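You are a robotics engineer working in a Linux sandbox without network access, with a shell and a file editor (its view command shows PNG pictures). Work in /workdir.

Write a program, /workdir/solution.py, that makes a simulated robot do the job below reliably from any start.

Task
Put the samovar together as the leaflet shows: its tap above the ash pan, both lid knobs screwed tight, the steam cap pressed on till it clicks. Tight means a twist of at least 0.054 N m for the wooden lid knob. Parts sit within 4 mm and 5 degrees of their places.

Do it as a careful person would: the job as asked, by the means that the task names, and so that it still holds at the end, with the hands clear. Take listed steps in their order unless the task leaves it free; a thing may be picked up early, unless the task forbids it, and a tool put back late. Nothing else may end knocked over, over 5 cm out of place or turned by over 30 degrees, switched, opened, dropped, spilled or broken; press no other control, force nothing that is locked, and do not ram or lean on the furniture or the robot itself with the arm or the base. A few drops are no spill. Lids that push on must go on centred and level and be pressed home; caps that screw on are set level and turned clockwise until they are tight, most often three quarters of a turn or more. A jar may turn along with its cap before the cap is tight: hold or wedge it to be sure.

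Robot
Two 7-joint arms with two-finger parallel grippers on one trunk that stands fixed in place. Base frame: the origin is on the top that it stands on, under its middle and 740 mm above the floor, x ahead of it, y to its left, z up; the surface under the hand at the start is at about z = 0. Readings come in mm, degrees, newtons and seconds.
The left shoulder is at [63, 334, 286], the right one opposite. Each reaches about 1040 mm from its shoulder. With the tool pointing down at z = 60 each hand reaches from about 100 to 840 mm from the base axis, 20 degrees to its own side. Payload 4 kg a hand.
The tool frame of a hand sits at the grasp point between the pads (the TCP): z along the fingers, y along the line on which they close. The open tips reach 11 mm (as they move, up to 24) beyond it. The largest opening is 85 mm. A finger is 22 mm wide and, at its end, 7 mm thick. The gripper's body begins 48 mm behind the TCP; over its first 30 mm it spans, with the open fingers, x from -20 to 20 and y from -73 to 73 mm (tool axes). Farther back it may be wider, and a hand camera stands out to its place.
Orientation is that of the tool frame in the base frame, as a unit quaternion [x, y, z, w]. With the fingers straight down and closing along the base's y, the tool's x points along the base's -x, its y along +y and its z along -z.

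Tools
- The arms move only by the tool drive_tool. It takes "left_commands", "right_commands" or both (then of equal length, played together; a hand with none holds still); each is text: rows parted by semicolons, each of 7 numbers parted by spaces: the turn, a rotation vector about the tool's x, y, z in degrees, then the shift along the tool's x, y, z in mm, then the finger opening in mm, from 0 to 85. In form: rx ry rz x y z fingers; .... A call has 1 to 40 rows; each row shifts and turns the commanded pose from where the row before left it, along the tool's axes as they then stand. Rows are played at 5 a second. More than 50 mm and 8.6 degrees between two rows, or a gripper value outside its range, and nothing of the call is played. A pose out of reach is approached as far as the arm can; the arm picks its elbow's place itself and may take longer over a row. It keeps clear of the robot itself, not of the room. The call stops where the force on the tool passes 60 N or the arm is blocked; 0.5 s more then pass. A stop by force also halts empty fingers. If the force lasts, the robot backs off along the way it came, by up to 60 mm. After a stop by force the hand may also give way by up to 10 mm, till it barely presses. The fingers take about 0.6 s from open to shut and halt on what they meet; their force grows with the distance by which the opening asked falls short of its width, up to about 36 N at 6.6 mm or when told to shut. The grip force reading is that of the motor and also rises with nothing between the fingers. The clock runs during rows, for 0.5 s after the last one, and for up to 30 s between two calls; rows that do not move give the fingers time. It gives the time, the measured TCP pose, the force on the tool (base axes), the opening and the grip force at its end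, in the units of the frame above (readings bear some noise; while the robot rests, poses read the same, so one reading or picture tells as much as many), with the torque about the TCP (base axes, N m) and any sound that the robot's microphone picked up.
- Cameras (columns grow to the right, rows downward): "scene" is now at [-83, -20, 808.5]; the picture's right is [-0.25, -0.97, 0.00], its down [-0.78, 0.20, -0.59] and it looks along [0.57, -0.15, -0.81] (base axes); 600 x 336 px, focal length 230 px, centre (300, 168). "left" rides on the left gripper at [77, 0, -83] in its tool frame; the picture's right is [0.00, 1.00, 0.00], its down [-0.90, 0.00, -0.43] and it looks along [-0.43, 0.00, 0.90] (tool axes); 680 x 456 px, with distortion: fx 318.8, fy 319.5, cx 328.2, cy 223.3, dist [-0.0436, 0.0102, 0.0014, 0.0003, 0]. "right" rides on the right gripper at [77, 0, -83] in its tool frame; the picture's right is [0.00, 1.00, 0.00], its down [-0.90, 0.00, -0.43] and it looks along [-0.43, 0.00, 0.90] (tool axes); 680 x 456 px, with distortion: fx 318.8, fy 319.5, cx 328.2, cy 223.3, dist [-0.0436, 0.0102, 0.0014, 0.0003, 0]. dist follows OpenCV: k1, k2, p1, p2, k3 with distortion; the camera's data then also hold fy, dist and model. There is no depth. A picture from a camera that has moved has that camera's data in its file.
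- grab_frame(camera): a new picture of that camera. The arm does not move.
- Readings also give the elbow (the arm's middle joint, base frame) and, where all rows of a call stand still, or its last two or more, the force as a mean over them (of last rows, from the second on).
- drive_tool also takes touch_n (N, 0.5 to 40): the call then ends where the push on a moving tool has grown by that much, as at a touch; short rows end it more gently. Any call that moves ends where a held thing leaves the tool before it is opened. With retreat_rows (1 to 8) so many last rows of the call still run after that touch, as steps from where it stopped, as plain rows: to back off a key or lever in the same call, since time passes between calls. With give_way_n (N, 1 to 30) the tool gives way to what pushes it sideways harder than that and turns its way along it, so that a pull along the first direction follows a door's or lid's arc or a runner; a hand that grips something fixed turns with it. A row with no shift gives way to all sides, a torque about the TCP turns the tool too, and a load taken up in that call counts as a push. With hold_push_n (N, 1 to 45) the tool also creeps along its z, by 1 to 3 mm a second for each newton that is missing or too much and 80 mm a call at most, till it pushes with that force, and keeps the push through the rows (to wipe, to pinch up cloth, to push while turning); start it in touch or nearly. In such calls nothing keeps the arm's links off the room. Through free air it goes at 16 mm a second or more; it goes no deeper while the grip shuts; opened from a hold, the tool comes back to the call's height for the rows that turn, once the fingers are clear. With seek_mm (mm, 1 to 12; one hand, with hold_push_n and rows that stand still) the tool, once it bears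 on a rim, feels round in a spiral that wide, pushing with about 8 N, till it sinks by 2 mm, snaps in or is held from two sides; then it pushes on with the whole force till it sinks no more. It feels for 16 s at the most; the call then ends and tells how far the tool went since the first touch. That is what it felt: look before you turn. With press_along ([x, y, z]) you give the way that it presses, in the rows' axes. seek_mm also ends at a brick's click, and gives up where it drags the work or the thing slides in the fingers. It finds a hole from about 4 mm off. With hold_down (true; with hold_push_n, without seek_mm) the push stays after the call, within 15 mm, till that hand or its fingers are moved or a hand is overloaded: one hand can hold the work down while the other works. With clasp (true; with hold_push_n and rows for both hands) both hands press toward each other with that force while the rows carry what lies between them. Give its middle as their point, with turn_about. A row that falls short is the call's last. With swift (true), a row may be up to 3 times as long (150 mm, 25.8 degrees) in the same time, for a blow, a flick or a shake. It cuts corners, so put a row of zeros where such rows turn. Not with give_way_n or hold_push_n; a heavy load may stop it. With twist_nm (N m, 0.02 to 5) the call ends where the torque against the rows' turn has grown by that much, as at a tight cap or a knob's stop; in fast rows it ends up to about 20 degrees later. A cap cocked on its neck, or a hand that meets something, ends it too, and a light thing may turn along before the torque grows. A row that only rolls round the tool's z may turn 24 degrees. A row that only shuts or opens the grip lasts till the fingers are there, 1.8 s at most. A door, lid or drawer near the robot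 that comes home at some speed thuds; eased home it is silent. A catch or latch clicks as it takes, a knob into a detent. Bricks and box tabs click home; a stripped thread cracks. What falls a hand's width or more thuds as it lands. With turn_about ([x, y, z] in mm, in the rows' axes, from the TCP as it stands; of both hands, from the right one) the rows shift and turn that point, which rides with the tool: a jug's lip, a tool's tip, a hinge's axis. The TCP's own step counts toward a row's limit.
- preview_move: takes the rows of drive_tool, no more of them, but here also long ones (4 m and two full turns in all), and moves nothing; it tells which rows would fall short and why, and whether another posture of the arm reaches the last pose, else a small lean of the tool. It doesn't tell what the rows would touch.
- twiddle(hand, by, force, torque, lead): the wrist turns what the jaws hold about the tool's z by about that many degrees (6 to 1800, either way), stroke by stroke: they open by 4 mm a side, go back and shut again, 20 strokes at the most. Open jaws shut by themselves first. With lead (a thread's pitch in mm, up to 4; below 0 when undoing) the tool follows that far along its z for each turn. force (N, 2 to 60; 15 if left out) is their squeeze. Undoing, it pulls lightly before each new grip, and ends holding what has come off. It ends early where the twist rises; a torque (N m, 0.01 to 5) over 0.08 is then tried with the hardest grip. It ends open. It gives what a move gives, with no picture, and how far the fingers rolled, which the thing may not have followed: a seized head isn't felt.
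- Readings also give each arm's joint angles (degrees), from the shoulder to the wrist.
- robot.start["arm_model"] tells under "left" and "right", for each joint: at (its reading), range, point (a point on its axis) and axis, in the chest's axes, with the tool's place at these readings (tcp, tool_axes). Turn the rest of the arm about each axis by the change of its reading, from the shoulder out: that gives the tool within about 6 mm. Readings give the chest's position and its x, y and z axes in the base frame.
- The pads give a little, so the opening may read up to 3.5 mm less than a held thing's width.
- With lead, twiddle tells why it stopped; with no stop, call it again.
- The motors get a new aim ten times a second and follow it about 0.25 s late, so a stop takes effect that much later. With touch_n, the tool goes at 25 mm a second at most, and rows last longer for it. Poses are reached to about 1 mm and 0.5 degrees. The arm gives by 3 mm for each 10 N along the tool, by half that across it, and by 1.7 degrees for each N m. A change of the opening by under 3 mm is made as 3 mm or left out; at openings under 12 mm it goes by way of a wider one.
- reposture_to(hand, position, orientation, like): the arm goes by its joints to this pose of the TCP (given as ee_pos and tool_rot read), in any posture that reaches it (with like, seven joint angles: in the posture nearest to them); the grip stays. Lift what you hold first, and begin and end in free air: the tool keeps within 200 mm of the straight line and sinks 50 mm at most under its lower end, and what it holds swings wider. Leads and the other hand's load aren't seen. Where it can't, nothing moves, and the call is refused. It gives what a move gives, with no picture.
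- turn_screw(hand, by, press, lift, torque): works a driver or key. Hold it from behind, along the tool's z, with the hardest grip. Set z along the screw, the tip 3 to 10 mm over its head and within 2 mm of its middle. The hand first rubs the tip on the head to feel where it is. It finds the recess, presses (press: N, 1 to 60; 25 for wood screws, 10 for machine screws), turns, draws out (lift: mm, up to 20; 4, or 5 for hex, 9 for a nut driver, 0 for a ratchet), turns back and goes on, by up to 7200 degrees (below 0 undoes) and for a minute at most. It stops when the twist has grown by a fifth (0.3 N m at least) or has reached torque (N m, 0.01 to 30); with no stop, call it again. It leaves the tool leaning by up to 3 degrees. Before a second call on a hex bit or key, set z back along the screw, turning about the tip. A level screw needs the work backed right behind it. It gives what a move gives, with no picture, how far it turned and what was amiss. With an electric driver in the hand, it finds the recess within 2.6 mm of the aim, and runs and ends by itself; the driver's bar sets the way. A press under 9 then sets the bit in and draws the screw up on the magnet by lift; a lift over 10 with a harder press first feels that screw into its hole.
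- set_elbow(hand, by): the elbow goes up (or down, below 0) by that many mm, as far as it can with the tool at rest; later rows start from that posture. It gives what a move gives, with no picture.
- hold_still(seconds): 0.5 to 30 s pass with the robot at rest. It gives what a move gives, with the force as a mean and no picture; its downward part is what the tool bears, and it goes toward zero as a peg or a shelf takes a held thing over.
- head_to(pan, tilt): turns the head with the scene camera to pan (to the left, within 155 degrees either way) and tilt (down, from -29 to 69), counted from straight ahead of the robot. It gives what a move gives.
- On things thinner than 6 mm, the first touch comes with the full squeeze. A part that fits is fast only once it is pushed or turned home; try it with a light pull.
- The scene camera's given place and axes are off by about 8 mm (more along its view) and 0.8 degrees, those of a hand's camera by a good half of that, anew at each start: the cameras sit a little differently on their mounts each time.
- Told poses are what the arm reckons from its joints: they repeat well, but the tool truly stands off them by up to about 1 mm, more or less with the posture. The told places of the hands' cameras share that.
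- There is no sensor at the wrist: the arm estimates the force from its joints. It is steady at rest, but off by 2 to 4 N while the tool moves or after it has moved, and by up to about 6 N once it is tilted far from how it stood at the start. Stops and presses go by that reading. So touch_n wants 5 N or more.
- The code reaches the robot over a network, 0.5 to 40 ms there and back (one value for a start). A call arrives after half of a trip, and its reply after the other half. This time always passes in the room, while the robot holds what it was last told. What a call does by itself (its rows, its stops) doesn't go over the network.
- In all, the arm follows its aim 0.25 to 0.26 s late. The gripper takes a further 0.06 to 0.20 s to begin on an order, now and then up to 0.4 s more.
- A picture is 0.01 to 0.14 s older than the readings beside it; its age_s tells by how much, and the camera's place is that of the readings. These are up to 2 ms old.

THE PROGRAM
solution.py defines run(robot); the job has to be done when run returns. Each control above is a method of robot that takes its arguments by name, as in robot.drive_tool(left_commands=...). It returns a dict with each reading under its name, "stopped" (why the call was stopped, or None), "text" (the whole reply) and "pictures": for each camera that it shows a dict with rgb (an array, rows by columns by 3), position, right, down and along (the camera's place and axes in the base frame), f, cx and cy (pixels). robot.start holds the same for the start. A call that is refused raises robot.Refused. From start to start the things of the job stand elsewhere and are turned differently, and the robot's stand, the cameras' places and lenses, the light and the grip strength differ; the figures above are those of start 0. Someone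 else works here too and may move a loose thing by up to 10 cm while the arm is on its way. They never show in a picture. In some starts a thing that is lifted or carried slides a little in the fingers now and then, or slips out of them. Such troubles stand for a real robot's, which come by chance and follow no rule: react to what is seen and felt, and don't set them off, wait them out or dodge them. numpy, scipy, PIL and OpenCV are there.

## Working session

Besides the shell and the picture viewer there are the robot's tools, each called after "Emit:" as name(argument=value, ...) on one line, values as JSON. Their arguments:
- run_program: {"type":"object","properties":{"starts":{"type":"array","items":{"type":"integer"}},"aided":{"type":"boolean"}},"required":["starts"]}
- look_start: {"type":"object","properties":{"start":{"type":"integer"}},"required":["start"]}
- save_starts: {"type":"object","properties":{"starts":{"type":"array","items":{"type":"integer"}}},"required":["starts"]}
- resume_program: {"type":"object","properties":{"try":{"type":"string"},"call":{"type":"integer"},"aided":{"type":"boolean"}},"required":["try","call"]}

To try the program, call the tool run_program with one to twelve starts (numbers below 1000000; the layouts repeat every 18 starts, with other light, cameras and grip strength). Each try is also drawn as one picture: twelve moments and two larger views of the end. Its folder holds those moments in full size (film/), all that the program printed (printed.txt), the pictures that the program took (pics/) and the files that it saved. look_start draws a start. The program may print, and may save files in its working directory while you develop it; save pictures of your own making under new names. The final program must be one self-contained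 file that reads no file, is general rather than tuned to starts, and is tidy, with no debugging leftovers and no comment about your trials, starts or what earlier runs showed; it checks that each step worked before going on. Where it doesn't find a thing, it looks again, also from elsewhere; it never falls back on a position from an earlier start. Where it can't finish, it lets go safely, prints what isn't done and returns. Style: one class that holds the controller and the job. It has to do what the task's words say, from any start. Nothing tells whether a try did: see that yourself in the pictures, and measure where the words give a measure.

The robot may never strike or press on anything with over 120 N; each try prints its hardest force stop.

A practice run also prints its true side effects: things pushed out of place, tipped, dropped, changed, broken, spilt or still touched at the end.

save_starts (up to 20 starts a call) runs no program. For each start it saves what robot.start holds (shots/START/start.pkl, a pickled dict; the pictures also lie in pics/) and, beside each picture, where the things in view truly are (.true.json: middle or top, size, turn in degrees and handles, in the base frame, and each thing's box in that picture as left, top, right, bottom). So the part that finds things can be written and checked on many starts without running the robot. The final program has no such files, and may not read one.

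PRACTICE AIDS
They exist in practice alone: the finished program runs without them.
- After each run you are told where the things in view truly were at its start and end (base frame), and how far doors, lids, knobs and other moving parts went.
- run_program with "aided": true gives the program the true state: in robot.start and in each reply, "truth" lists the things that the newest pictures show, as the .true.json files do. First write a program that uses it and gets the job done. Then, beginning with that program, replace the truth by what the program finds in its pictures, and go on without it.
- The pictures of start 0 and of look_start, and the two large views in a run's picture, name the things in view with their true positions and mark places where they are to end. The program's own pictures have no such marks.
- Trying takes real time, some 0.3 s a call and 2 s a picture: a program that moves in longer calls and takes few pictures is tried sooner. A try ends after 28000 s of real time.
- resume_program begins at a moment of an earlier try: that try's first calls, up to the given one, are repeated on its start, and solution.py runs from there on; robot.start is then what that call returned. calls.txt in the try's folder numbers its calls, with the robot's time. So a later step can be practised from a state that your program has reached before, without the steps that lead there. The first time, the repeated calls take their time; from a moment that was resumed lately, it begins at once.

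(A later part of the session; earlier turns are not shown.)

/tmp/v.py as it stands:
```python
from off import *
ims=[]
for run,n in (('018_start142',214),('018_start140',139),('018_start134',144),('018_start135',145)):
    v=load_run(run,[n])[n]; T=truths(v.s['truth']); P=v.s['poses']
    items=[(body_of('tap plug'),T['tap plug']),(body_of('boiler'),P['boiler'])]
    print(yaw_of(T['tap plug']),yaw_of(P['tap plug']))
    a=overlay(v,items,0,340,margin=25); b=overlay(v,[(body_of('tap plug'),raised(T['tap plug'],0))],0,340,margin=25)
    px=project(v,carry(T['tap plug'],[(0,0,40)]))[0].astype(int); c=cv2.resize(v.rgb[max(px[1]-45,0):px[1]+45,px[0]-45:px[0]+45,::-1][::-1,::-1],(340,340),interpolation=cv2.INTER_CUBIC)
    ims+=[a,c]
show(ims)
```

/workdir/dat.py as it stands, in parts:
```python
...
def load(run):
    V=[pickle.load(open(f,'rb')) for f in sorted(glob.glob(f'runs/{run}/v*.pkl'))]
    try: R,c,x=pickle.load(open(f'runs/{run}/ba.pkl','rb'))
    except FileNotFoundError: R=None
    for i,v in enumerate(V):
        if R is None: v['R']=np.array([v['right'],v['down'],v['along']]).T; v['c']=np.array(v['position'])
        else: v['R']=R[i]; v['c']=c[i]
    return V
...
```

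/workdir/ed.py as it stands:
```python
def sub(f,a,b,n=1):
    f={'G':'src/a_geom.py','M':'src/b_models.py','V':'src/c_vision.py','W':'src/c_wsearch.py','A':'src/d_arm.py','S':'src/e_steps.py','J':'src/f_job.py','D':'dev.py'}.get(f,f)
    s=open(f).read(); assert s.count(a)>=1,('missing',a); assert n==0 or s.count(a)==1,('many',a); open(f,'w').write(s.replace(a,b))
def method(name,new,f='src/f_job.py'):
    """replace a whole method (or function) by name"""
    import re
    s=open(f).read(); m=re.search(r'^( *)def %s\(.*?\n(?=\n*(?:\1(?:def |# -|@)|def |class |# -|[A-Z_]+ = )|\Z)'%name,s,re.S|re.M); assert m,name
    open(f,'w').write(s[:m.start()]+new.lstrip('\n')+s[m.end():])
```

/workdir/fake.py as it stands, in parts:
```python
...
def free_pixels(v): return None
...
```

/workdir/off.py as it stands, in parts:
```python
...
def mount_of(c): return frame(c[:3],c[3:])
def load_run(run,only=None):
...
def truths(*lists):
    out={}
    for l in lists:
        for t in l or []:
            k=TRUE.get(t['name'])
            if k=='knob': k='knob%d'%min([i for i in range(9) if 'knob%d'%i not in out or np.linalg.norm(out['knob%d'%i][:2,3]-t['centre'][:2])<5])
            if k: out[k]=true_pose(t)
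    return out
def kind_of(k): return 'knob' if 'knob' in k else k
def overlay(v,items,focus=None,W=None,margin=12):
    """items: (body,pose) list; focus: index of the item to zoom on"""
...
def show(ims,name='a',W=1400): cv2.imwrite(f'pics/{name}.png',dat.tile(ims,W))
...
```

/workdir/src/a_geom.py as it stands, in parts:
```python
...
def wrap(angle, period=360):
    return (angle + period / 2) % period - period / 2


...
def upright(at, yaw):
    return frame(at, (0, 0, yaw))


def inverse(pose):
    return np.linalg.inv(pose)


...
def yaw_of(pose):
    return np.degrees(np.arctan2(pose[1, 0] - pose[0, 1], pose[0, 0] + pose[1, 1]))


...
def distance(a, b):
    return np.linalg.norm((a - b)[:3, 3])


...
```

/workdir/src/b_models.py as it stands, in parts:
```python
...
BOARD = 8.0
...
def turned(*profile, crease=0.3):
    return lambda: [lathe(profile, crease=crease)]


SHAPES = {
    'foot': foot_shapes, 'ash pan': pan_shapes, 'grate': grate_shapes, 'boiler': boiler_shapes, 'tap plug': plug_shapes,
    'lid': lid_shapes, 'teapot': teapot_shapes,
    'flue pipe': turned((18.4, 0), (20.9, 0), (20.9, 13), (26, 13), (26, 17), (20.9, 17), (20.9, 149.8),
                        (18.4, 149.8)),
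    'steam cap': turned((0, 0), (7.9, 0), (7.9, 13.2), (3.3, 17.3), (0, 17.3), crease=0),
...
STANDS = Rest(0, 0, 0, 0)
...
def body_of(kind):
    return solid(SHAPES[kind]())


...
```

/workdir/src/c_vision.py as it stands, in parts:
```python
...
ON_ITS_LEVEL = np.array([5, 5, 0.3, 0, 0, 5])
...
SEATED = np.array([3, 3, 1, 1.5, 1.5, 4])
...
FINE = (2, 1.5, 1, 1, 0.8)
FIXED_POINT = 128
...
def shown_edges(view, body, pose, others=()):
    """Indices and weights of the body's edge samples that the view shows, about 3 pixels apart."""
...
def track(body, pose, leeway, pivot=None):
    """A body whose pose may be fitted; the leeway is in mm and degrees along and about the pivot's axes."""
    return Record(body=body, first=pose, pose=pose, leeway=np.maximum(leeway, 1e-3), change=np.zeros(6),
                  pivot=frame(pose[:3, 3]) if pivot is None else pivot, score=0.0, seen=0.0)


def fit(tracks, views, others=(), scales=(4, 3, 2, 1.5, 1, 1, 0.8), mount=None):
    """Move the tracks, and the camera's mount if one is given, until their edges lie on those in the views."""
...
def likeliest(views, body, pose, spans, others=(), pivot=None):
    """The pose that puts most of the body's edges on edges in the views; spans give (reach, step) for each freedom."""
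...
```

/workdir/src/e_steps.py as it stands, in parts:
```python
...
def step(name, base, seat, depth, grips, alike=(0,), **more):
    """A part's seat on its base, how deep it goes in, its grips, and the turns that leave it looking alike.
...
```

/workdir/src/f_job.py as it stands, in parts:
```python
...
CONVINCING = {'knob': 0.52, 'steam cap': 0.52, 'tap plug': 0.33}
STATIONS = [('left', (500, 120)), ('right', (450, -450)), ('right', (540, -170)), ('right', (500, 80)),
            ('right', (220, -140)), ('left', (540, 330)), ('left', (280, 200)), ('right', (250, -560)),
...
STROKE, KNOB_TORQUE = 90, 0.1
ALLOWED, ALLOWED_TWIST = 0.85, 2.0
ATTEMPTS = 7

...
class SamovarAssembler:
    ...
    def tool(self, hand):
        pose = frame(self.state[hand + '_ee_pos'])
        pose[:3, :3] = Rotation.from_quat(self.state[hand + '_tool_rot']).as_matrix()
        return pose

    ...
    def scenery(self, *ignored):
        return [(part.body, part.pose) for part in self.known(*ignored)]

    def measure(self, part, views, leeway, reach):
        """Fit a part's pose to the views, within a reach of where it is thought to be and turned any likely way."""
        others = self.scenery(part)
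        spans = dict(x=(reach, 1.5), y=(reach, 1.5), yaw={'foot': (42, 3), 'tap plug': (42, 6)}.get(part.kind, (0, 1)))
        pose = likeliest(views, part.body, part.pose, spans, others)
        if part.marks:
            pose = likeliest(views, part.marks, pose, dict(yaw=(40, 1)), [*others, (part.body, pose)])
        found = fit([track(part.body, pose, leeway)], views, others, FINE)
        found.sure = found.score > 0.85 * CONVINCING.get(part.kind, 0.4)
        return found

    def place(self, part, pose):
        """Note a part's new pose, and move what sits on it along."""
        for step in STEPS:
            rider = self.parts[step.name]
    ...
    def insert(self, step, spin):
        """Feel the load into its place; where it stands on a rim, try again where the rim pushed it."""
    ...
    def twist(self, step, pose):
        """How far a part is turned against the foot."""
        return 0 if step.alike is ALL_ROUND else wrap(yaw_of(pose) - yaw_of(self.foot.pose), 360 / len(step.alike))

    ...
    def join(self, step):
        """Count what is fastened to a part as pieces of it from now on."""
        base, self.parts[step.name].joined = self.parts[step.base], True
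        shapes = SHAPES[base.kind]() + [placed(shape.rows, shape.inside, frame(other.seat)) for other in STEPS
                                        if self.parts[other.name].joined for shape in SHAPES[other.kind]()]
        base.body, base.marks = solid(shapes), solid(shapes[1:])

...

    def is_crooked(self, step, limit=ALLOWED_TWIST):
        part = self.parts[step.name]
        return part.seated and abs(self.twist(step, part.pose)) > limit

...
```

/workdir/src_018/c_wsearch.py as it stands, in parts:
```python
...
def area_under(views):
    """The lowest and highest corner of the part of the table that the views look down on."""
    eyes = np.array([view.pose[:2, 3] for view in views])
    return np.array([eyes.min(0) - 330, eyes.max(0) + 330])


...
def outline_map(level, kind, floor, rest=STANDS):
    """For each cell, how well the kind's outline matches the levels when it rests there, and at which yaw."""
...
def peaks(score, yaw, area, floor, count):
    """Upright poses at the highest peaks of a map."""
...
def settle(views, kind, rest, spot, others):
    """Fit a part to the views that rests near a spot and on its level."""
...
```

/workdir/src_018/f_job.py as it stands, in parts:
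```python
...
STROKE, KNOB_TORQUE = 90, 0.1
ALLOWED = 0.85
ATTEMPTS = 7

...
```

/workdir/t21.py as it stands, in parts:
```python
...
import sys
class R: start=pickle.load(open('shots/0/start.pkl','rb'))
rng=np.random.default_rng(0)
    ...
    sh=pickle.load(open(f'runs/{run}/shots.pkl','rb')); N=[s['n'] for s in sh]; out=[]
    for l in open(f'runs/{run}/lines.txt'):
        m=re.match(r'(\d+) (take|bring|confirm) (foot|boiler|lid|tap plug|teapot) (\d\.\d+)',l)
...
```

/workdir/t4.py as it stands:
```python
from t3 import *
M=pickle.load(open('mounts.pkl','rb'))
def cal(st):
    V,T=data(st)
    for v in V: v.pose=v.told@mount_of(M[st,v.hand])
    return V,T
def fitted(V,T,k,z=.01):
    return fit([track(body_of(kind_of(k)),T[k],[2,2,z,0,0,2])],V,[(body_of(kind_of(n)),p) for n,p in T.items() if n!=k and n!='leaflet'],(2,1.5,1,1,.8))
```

View /workdir/pics/a.png

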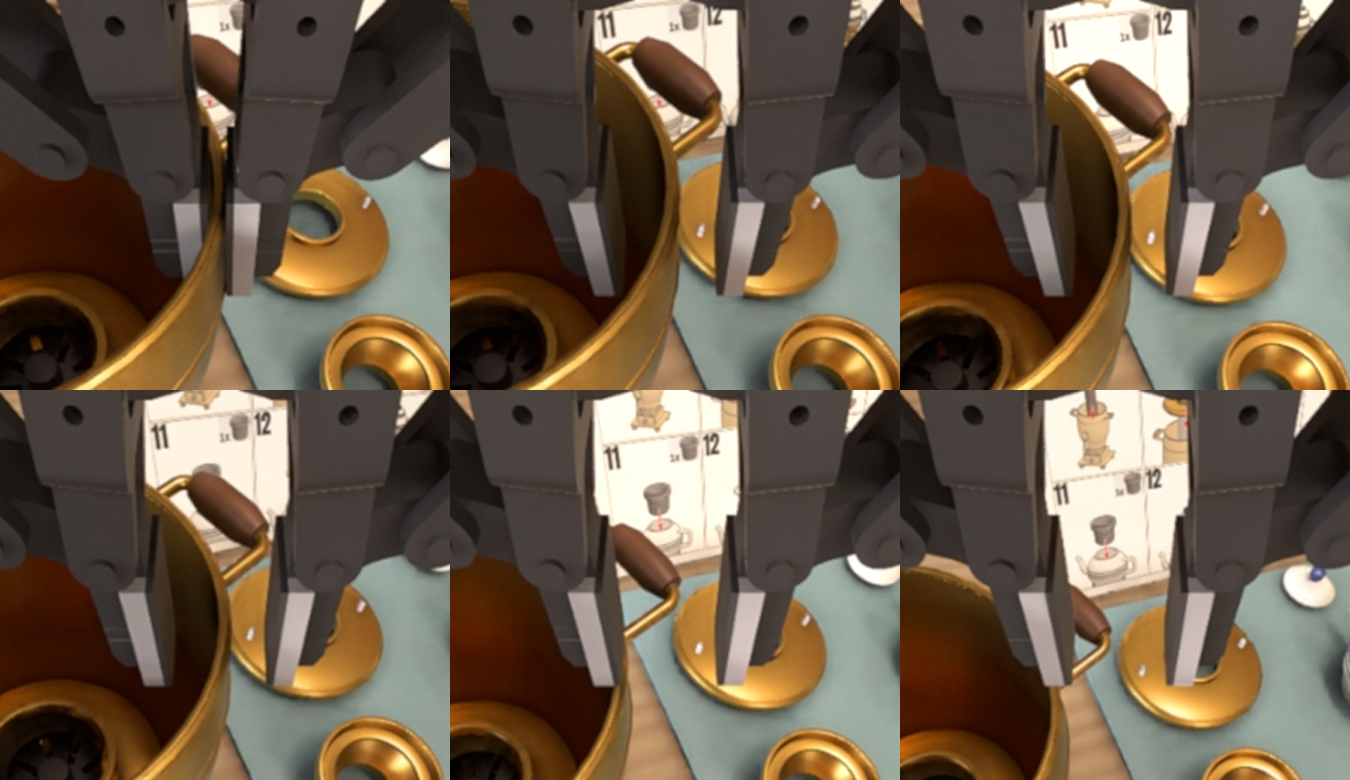

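```bash
cd /workdir; cp /tmp/v.py tmp1.py; python tmp1.py
```

```text
117.0 117.03102527532891
85.0 84.36762325837547
100.0 100.70817592442258
69.0 69.20438334385791
```

View /workdir/pics/a.png

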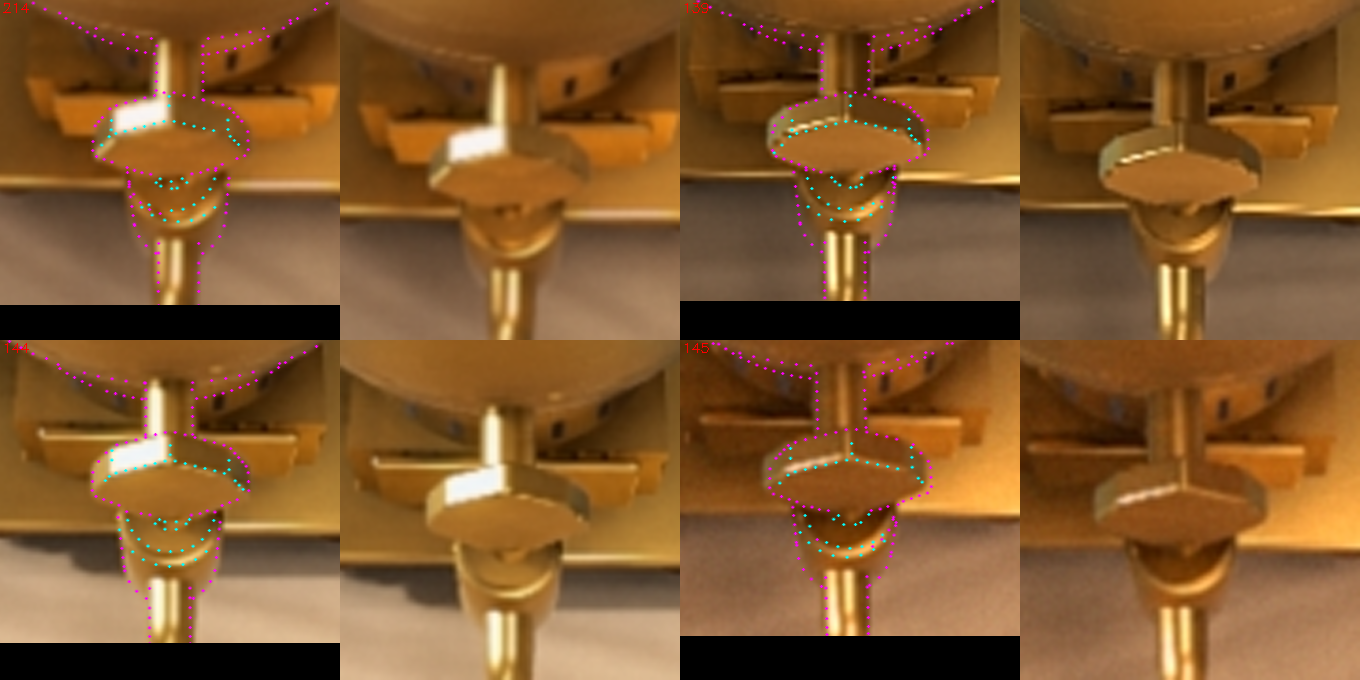

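```bash
cd /workdir; cat > t22.py <<'EOF'
from off import *
import sys
B=body_of('tap plug')
for run in sys.argv[1:]:
    sh=pickle.load(open(f'runs/{run}/shots.pkl','rb')); out=[]
    ns=[s['n'] for s in sh if s['held']!='tap plug' and (P:=truths(s['truth']).get('tap plug')) is not None and P[2,3]>90 and 'boiler' in truths(s['truth'])]
    for n,v in load_run(run,ns).items():
        s=v.s; T=truths(s['truth']); others=[(body_of(kind_of(k)),P) for k,P in T.items() if k not in('tap plug','leaflet')]
        P=T['tap plug']; idx,w=shown_edges(v,B,P,others)
        if w.sum()<30: continue
        P0=upright(P[:3,3],yaw_of(T['boiler']))
        r=[fit([track(B,likeliest([v],B,P0,dict(x=(3,1.5),y=(3,1.5),yaw=(y,6)),others),ON_ITS_LEVEL)],[v],others,FINE) for y in (0,42)]
        e=[wrap(yaw_of(f.pose)-yaw_of(P),180) for f in r]
        out.append((n,e,[f.score for f in r],r[0].seen))
    print(run[9:],len(out),'rms %.1f'%np.sqrt(np.median([o[1][0]**2 for o in out] or [0])),'|'.join('%d e%.0f/%.0f s%.2f/%.2f n%d'%(n,*e,*sc,se) for n,e,sc,se in out if max(np.abs(e))>4),flush=True)
EOF
(python t22.py 018_start132 018_start134 018_start135 018_start136  > /tmp/o1 2>&1 &  python t22.py 018_start137 018_start139 018_start140 018_start142 > /tmp/o2 2>&1; wait; cat /tmp/o1 /tmp/o2)
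```

```text
132 66 rms 0.4 359 e1/4 s0.53/0.50 n51|425 e0/6 s0.49/0.47 n46
134 37 rms 31.9 189 e27/24 s0.47/0.59 n61|193 e33/1 s0.28/0.62 n60|235 e33/27 s0.35/0.38 n55|237 e31/1 s0.38/0.66 n53|240 e32/0 s0.27/0.63 n55|243 e33/0 s0.26/0.66 n71|282 e31/0 s0.45/0.65 n51|294 e32/2 s0.30/0.57 n51|296 e32/0 s0.26/0.67 n51|299 e32/0 s0.17/0.77 n39|302 e33/1 s0.18/0.77 n34|341 e33/1 s0.24/0.67 n57|354 e32/2 s0.31/0.60 n50|356 e30/2 s0.36/0.61 n49|358 e31/2 s0.28/0.60 n52|361 e33/2 s0.32/0.60 n59|365 e29/1 s0.38/0.63 n47|388 e31/2 s0.31/0.58 n24|400 e31/14 s0.40/0.35 n42|402 e32/2 s0.32/0.57 n36|404 e32/2 s0.30/0.56 n39|407 e31/2 s0.29/0.62 n47|411 e33/-2 s0.27/0.57 n40|423 e32/1 s0.29/0.55 n49|425 e32/2 s0.30/0.70 n39|427 e33/1 s0.28/0.68 n42|430 e32/2 s0.25/0.69 n45|434 e32/2 s0.30/0.67 n38
135 36 rms 0.4 404 e0/6 s0.44/0.41 n37|427 e-0/4 s0.50/0.47 n42|430 e-0/6 s0.50/0.32 n42|434 e0/5 s0.44/0.42 n37
136 36 rms 0.6 391 e-1/5 s0.44/0.44 n39|414 e0/4 s0.48/0.52 n42|416 e-0/4 s0.55/0.56 n43
137 47 rms 0.4 240 e1/10 s0.50/0.46 n36|439 e1/5 s0.39/0.42 n35|450 e1/5 s0.45/0.50 n35|462 e1/4 s0.37/0.42 n42|473 e0/5 s0.53/0.53 n39
139 51 rms 0.8 429 e-0/6 s0.40/0.40 n43
140 37 rms 0.5 
142 39 rms 0.6 485 e1/5 s0.51/0.57 n39
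```

```bash
cd /workdir; cat > /tmp/e3.py <<'EOF'
import sys; sys.path.insert(0,'/workdir')
from ed import *
method('measure','''    def measure(self, part, views, leeway, reach):
        """Fit a part's pose to the views, within a reach of where it is thought to be and however it may be turned."""
        others, spans = self.scenery(part), dict(x=(reach, 1.5), y=(reach, 1.5))
        pose = likeliest(views, part.body, part.pose, spans, others)
        if part.marks:
            pose = likeliest(views, part.marks, pose, dict(yaw=(40, 1)), [*others, (part.body, pose)])
        found = fit([track(part.body, pose, leeway)], views, others, FINE)
        if part.kind in ANGULAR:
            pose = likeliest(views, part.body, part.pose, dict(spans, yaw=(42, ANGULAR[part.kind])), others)
            spun = fit([track(part.body, pose, leeway)], views, others, FINE)
            found = spun if spun.score > found.score + 0.1 * part.seated else found
        found.sure = found.score > 0.85 * CONVINCING.get(part.kind, 0.4)
        return found
''')
sub('J',"STATIONS = [","ANGULAR = {'foot': 3, 'tap plug': 6}\nSTATIONS = [")
sub('J',"ALLOWED, ALLOWED_TWIST = 0.85, 2.0\n","ALLOWED = 0.85\n")
method('is_crooked','''    def is_crooked(self, step, limit=None):
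        """Whether a seated part is turned by more than a limit, or else by more than can be told for its size."""
        part = self.parts[step.name]
        limit = limit or (2 if np.ptp(part.body.rough[:, 0]) > 100 else 3.5)
        return part.seated and abs(self.twist(step, part.pose)) > limit
''')
EOF
python /tmp/e3.py; grep -n "search\|mounts" runs/018_start149/lines.txt | cut -c1-200 | head -20; python t11.py 018_start149 36
```

```text
1:43 search 16 t69 missing ['boiler'] []
2:43 search 16 t69 missing ['grate', 'boiler', 'tap plug', 'flue pipe', 'teapot lid'] []
3:52 search 20 t113 missing [] []
4:52 search 20 t113 missing ['grate', 'teapot lid'] []
5:64 search 24 t165 missing [] []
6:64 search 24 t165 missing ['grate'] []
7:73 search 28 t208 missing [] []
8:73 search 28 t208 missing ['grate'] []
9:85 search 32 t258 missing [] []
10:85 search 32 t258 missing ['grate'] []
11:98 search 36 t310 missing [] []
12:98 search 36 t310 missing ['grate'] []
13:98 mounts {'right': [0.8, 1.4, 3.6, 0.3, -0.2, -0.4], 'left': [1.6, 0.7, -5.3, -0.5, -0.1, -0.4]} leaflet 1316
25:135 search 4 t390 missing [] [('foot', [435.0, 80.0, 0.0])]
31:153 search 4 t424 missing [] [('ash pan', [324.0, -139.0, 8.0])]
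48:203 search 4 t516 missing ['grate'] []
49:212 search 8 t530 missing ['grate'] []
50:221 search 12 t544 missing ['grate'] []
51:230 search 16 t560 missing ['grate'] []
52:243 search 16 t585 missing ['grate'] []
base 83
bodies 112
views 230
{'grate': None, 'tap plug': (1.5, 11), 'flue pipe': (2.3, 0), 'lid': (2.0, 0), 'strainer': None} {'right': [1.1, 2.1, 2.9, 0.4, -0.3, -0.4], 'left': [1.1, 1.1, -6.0, -0.4, -0.1, -0.1]} 351 25
{'grate': None, 'tap plug': (0.3, 3)} {'right': [0.8, 1.4, 3.6, 0.3, -0.2, -0.4], 'left': [1.4, 0.8, -5.5, -0.5, -0.1, -0.4]} 356 49
1260 373
```

```bash
cd /workdir; cat > tmp1.py <<'EOF'
from off import *
run='018_start149'; sh=pickle.load(open(f'runs/{run}/shots.pkl','rb')); T=truths(*[s['truth'] for s in sh[:36]])
V=list(load_run(run,[s['n'] for s in sh[:36]]).values()); M={'right':[0.8,1.4,3.6,.3,-.2,-.4],'left':[1.6,.7,-5.3,-.5,-.1,-.4]}
for v in V: v.pose=v.told@mount_of(np.array(M[v.hand])); v.free=free_pixels(v)
G=T['grate']; B=body_of('grate'); print(G[:3,3])
others=[(body_of(kind_of(k)),P) for k,P in T.items() if k not in('grate','leaflet')]
near=[v for v in V if np.linalg.norm((v.pose-G)[:2,3])<330]
ims=[]
for v in near:
    f=fit([track(B,G,ON_ITS_LEVEL)],[v],others,FINE)
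    if f.seen>30: print(v.n,'%.2f/%d'%(f.score,f.seen),end='|'); ims.append(overlay(v,[(B,G)],0,220,25))
f=settle(near,'grate',STANDS,G,others); print('\nsettle',f.score,f.seen,(f.pose-G)[:3,3],yaw_of(inverse(G)@f.pose))
area=area_under(V); level=lru_cache(maxsize=20)(partial(level_edges,V,area))
for spot,m in peaks(*outline_map(level,'grate',BOARD),area,BOARD,12): print(spot[:2,3],'%.2f'%m,'%.0f'%distance(spot,G),end=' | ')
show(ims[:12])
EOF
python tmp1.py
```

```text
[ 268. -197.    8.]
25 0.41/235|28 0.32/152|32 0.37/178|46 0.32/240|48 0.37/228|50 0.38/207|52 0.40/209|
settle 0.3645598001731571 1454.6000000000001 [0.52 0.69 0.  ] -0.5516577432685567
[561.72 157.67] 0.49 460 | [ 267.72 -196.33] 0.39 1 | [139.72 -36.33] 0.31 206 | [157.72 -56.33] 0.27 179 | [559.72 175.67] 0.27 473 | [543.72 161.67] 0.26 452 | [157.72 -32.33] 0.25 198 | [137.72 -54.33] 0.24 193 | [487.72 239.67] 0.24 489 | [549.72 143.67] 0.23 442 | [495.72 257.67] 0.21 509 | [625.72 333.67] 0.21 640 | 
```

View /workdir/pics/a.png

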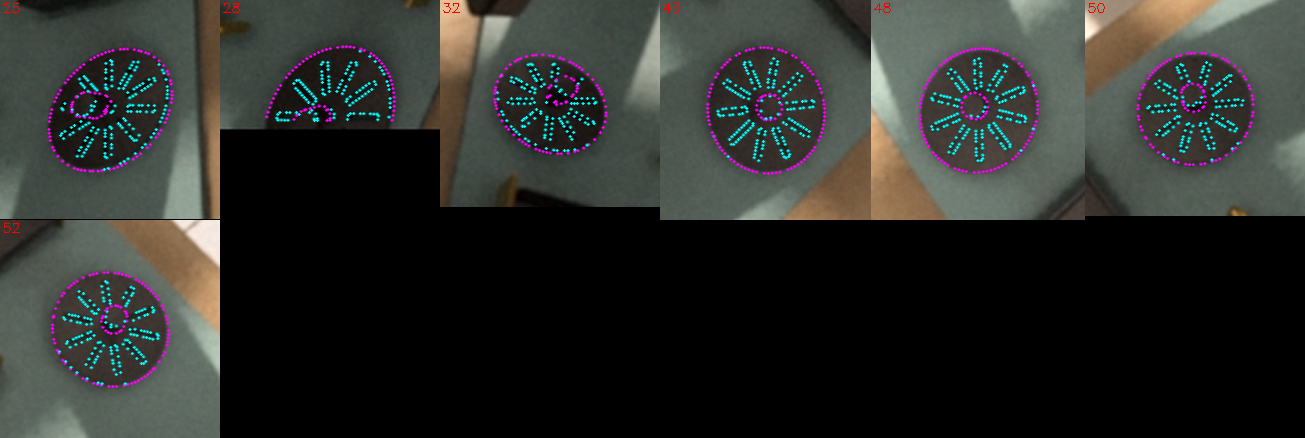

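```bash
cd /workdir; cat > sc.py <<'EOF'
"""score statistics from logs: python sc.py PREFIX..."""
import sys,glob,re,collections,numpy as np
D=collections.defaultdict(list)
for p in sys.argv[1:]:
  for f in glob.glob('runs/%s*/lines.txt'%p):
    for l in open(f):
        m=re.match(r'(\d+) (take|bring|confirm|inspect|review|find_front) (?:left |right )?([a-z ]+?) (\d\.\d+)/(\d+).*err \[(.*?)\]',l)
        if m and np.linalg.norm([float(x) for x in m[6].split()])<3: D[m[3],m[2]].append((float(m[4]),f.split('start')[1][:3].strip('/'),int(m[5])))
for k in sorted(D):
    v=sorted(D[k]); print('%-11s%-10s n%2d med %.2f  low'%(*k,len(v),v[len(v)//2][0]),' '.join('%.2f/%d(%s)'%(a,c,b) for a,b,c in v[:3]))
EOF
python sc.py 016 017 018
```

```text
ash pan    confirm    n22 med 0.63  low 0.48/62(149) 0.50/76(135) 0.50/65(137)
ash pan    take       n25 med 0.76  low 0.65/191(131) 0.70/144(128) 0.70/138(149)
boiler     bring      n44 med 0.57  low 0.27/687(138) 0.37/704(120) 0.42/706(121)
boiler     confirm    n18 med 0.57  low 0.48/511(138) 0.49/659(129) 0.54/658(126)
boiler     inspect    n 3 med 0.49  low 0.44/1772(138) 0.49/1135(133) 0.52/1140(142)
boiler     take       n24 med 0.59  low 0.41/620(138) 0.47/673(136) 0.50/572(142)
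crown      bring      n11 med 0.64  low 0.54/419(128) 0.55/249(126) 0.56/251(126)
crown      confirm    n10 med 0.62  low 0.58/285(135) 0.59/299(126) 0.59/301(128)
crown      take       n22 med 0.61  low 0.54/330(129) 0.56/330(136) 0.57/331(126)
flue pipe  bring      n10 med 0.60  low 0.52/164(135) 0.54/174(128) 0.55/158(126)
flue pipe  confirm    n13 med 0.79  low 0.76/205(136) 0.77/200(126) 0.77/201(129)
flue pipe  take       n25 med 0.66  low 0.53/210(136) 0.59/209(122) 0.63/204(125)
foot       bring      n65 med 0.64  low 0.53/956(129) 0.53/925(134) 0.53/956(139)
foot       find_front n28 med 0.58  low 0.50/564(128) 0.51/574(124) 0.51/570(149)
grate      confirm    n21 med 0.43  low 0.11/86(120) 0.21/93(126) 0.22/88(125)
grate      inspect    n 6 med 0.33  low 0.27/246(120) 0.31/245(125) 0.31/263(126)
grate      take       n24 med 0.54  low 0.47/156(128) 0.48/158(128) 0.48/148(130)
knob       confirm    n28 med 0.75  low 0.35/30(139) 0.52/31(126) 0.57/31(126)
knob       inspect    n13 med 0.71  low 0.66/95(137) 0.66/96(142) 0.67/93(125)
knob       take       n52 med 0.73  low 0.57/38(126) 0.62/41(109) 0.62/37(120)
lid        bring      n41 med 0.59  low 0.42/311(135) 0.44/309(122) 0.47/306(142)
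lid        confirm    n13 med 0.60  low 0.53/293(128) 0.55/263(126) 0.55/259(142)
lid        take       n15 med 0.66  low 0.58/421(128) 0.60/422(128) 0.61/414(128)
steam cap  confirm    n13 med 0.57  low 0.40/19(126) 0.44/22(125) 0.54/20(137)
steam cap  inspect    n 2 med 0.49  low 0.48/71(125) 0.49/63(126)
steam cap  take       n26 med 0.76  low 0.66/34(120) 0.69/31(126) 0.70/34(128)
strainer   bring      n 9 med 0.56  low 0.47/193(126) 0.53/197(135) 0.54/193(137)
strainer   confirm    n 9 med 0.62  low 0.44/123(126) 0.52/103(136) 0.60/106(139)
strainer   take       n21 med 0.51  low 0.43/135(128) 0.44/132(124) 0.46/145(109)
tap plug   confirm    n13 med 0.50  low 0.40/49(126) 0.44/50(128) 0.48/56(125)
tap plug   take       n31 med 0.61  low 0.55/84(126) 0.56/84(123) 0.56/93(128)
teapot     bring      n 9 med 0.64  low 0.49/551(126) 0.61/534(128) 0.63/533(139)
teapot     confirm    n 9 med 0.76  low 0.65/206(128) 0.69/311(126) 0.74/308(134)
teapot     take       n15 med 0.73  low 0.61/216(128) 0.62/318(126) 0.64/304(129)
teapot lid confirm    n 9 med 0.64  low 0.60/111(135) 0.63/82(136) 0.64/81(126)
teapot lid take       n21 med 0.79  low 0.74/113(128) 0.75/112(128) 0.75/111(129)
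```

```bash
cd /workdir; cat > t23.py <<'EOF'
"""true/false scores by tone curve: python t23.py BOOST RUN..."""
from off import *
import sys,collections,off
K=float(sys.argv[1])
class R: start=pickle.load(open('shots/0/start.pkl','rb'))
def tone(v):
    lab=v.lab.astype(np.float32)/FIXED_POINT; dark=np.exp(-lab[...,:1]/20)
    lab=np.concatenate([lab[...,:1]+K*(1-dark),lab[...,1:]*(1+K/20*dark)],-1); v.lab=(lab*FIXED_POINT).astype(np.int16)
D=collections.defaultdict(list)
for run in sys.argv[2:]:
    sh=pickle.load(open(f'runs/{run}/shots.pkl','rb')); N=[s['n'] for s in sh]; lastb=None
    def score(n,name,pose,leeway,reach,seated):
        v=load_run(run,[n])[n]; tone(v); s=v.s; d=SamovarAssembler(R)
        for k,p in d.parts.items(): p.pose=s['poses'][k]; p.lost=p.pose is None or k==s['held']
        if s['held']: v.screens.append((d.parts[s['held']].body,v.tool@s['inhand']))
        p=d.parts[name]; p.pose=pose; p.seated=seated; return d.measure(p,[v],leeway,reach)
    for l in open(f'runs/{run}/lines.txt'):
        m=re.match(r'(\d+) (take|bring|confirm) ([a-z ]+?) (\d\.\d+)/.*err \[(.*?)\]',l)
        if not m or np.linalg.norm([float(x) for x in m[5].split()])>3: continue
        n=int(m[1]); i=N.index(n); name=m[3]; P=sh[i]['poses'][name]; kind=kind_of(name)
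        if m[2]=='bring': lastb=N[i-1]; continue
        if m[2]=='take':
            D[kind,'take'].append((score(n,name,P,ON_ITS_LEVEL,12,False).score,run[9:]))
            later=[s['n'] for s in sh[i+4:i+14] if np.linalg.norm((s['tool']-P)[:2,3])<260 and np.linalg.norm((s['tool']-P)[:2,3])>60]
            if later and (f:=score(later[0],name,P,ON_ITS_LEVEL,12,False)).seen>15: D[kind,'take-'].append((f.score,run[9:]))
        else:
            D[kind,'conf'].append((score(n,name,P,SEATED,1.5,True).score,run[9:]))
            if (f:=score(lastb,name,P,SEATED,1.5,True)).seen>15: D[kind,'conf-'].append((f.score,run[9:]))
for kind in SHAPES:
    out=[]
    for c in ('take','take-','conf','conf-'):
        v=sorted(D[kind,c],reverse=c[-1]=='-')
        if v: out.append('%s n%d %.2f [%s]'%(c,len(v),v[len(v)//2][0],' '.join('%.2f'%a for a,b in v[:3])))
    print('%-11s'%kind,' | '.join(out))
EOF
R="016_start120 016_start122 016_start125 016_start126 016_start128 016_start129 018_start134 018_start135 018_start136 018_start137 018_start139 018_start140 018_start142 018_start149"; (python t23.py 0 $R > /tmp/o1 2>&1 &  python t23.py 30 $R > /tmp/o2 2>&1; wait; cat /tmp/o1; echo; cat /tmp/o2)
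```

```text
foot        
ash pan     take n14 0.76 [0.70 0.70 0.73] | take- n10 0.06 [0.18 0.15 0.14] | conf n14 0.56 [0.34 0.40 0.47] | conf- n13 0.12 [0.35 0.35 0.27]
grate       take n15 0.55 [0.49 0.50 0.50] | take- n13 0.01 [0.04 0.02 0.01] | conf n13 0.48 [0.15 0.41 0.42] | conf- n13 0.14 [0.17 0.15 0.14]
boiler      take n15 0.59 [0.47 0.54 0.54] | take- n12 0.03 [0.10 0.09 0.07] | conf n13 0.57 [0.54 0.56 0.56] | conf- n13 0.13 [0.16 0.14 0.14]
tap plug    take n14 0.62 [0.57 0.57 0.58] | take- n13 0.25 [0.37 0.34 0.33] | conf n12 0.51 [0.39 0.40 0.42] | conf- n12 0.43 [0.45 0.45 0.45]
lid         take n14 0.65 [0.58 0.60 0.61] | take- n13 0.05 [0.08 0.08 0.07] | conf n12 0.60 [0.54 0.54 0.56] | conf- n12 0.31 [0.38 0.35 0.35]
teapot      take n10 0.74 [0.62 0.68 0.71] | take- n8 0.09 [0.16 0.14 0.12] | conf n9 0.76 [0.65 0.72 0.75] | conf- n9 0.27 [0.31 0.27 0.27]
flue pipe   take n12 0.66 [0.53 0.64 0.65] | conf n12 0.79 [0.75 0.77 0.77] | conf- n12 0.23 [0.25 0.24 0.24]
steam cap   take n13 0.76 [0.70 0.73 0.73] | take- n8 0.11 [0.24 0.24 0.18] | conf n12 0.55 [0.44 0.44 0.50] | conf- n12 0.15 [0.25 0.22 0.21]
knob        take n23 0.75 [0.57 0.66 0.67] | take- n9 0.10 [0.17 0.14 0.13] | conf n27 0.72 [0.14 0.36 0.45] | conf- n27 0.12 [0.19 0.17 0.16]
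crown       take n10 0.61 [0.56 0.57 0.57] | take- n7 0.01 [0.09 0.04 0.03] | conf n10 0.62 [0.55 0.59 0.59] | conf- n10 0.16 [0.23 0.23 0.19]
strainer    take n9 0.49 [0.46 0.47 0.48] | conf n9 0.65 [0.51 0.53 0.59] | conf- n9 0.18 [0.24 0.24 0.21]
teapot lid  take n9 0.80 [0.74 0.76 0.77] | conf n9 0.64 [0.60 0.63 0.63] | conf- n9 0.35 [0.39 0.38 0.37]

foot        
ash pan     take n14 0.82 [0.77 0.80 0.80] | take- n10 0.06 [0.18 0.15 0.09] | conf n14 0.63 [0.41 0.50 0.51] | conf- n13 0.14 [0.39 0.38 0.31]
grate       take n15 0.66 [0.62 0.63 0.63] | take- n13 0.01 [0.06 0.02 0.02] | conf n13 0.67 [0.55 0.63 0.65] | conf- n13 0.16 [0.21 0.21 0.17]
boiler      take n15 0.61 [0.52 0.56 0.58] | take- n12 0.03 [0.10 0.09 0.08] | conf n13 0.61 [0.58 0.58 0.59] | conf- n13 0.13 [0.17 0.16 0.15]
tap plug    take n14 0.63 [0.60 0.60 0.60] | take- n13 0.27 [0.36 0.35 0.35] | conf n12 0.52 [0.44 0.44 0.46] | conf- n12 0.44 [0.48 0.46 0.46]
lid         take n14 0.69 [0.66 0.66 0.66] | take- n13 0.05 [0.09 0.08 0.07] | conf n12 0.62 [0.57 0.59 0.60] | conf- n12 0.31 [0.39 0.38 0.36]
teapot      take n10 0.74 [0.66 0.69 0.72] | take- n8 0.11 [0.16 0.15 0.12] | conf n9 0.77 [0.68 0.74 0.75] | conf- n9 0.27 [0.30 0.28 0.28]
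flue pipe   take n12 0.68 [0.58 0.65 0.66] | conf n12 0.84 [0.81 0.81 0.82] | conf- n12 0.25 [0.27 0.27 0.27]
steam cap   take n13 0.82 [0.79 0.80 0.80] | take- n8 0.12 [0.23 0.20 0.19] | conf n12 0.58 [0.45 0.51 0.52] | conf- n12 0.19 [0.30 0.25 0.24]
knob        take n23 0.79 [0.66 0.73 0.76] | take- n9 0.10 [0.17 0.14 0.12] | conf n27 0.78 [0.27 0.41 0.51] | conf- n27 0.12 [0.20 0.17 0.16]
crown       take n10 0.65 [0.61 0.62 0.63] | take- n7 0.01 [0.09 0.04 0.03] | conf n10 0.66 [0.58 0.63 0.64] | conf- n10 0.19 [0.26 0.24 0.20]
strainer    take n9 0.59 [0.53 0.53 0.56] | conf n9 0.67 [0.54 0.56 0.61] | conf- n9 0.18 [0.25 0.24 0.21]
teapot lid  take n9 0.79 [0.76 0.76 0.77] | conf n9 0.65 [0.61 0.62 0.63] | conf- n9 0.37 [0.40 0.39 0.38]
```

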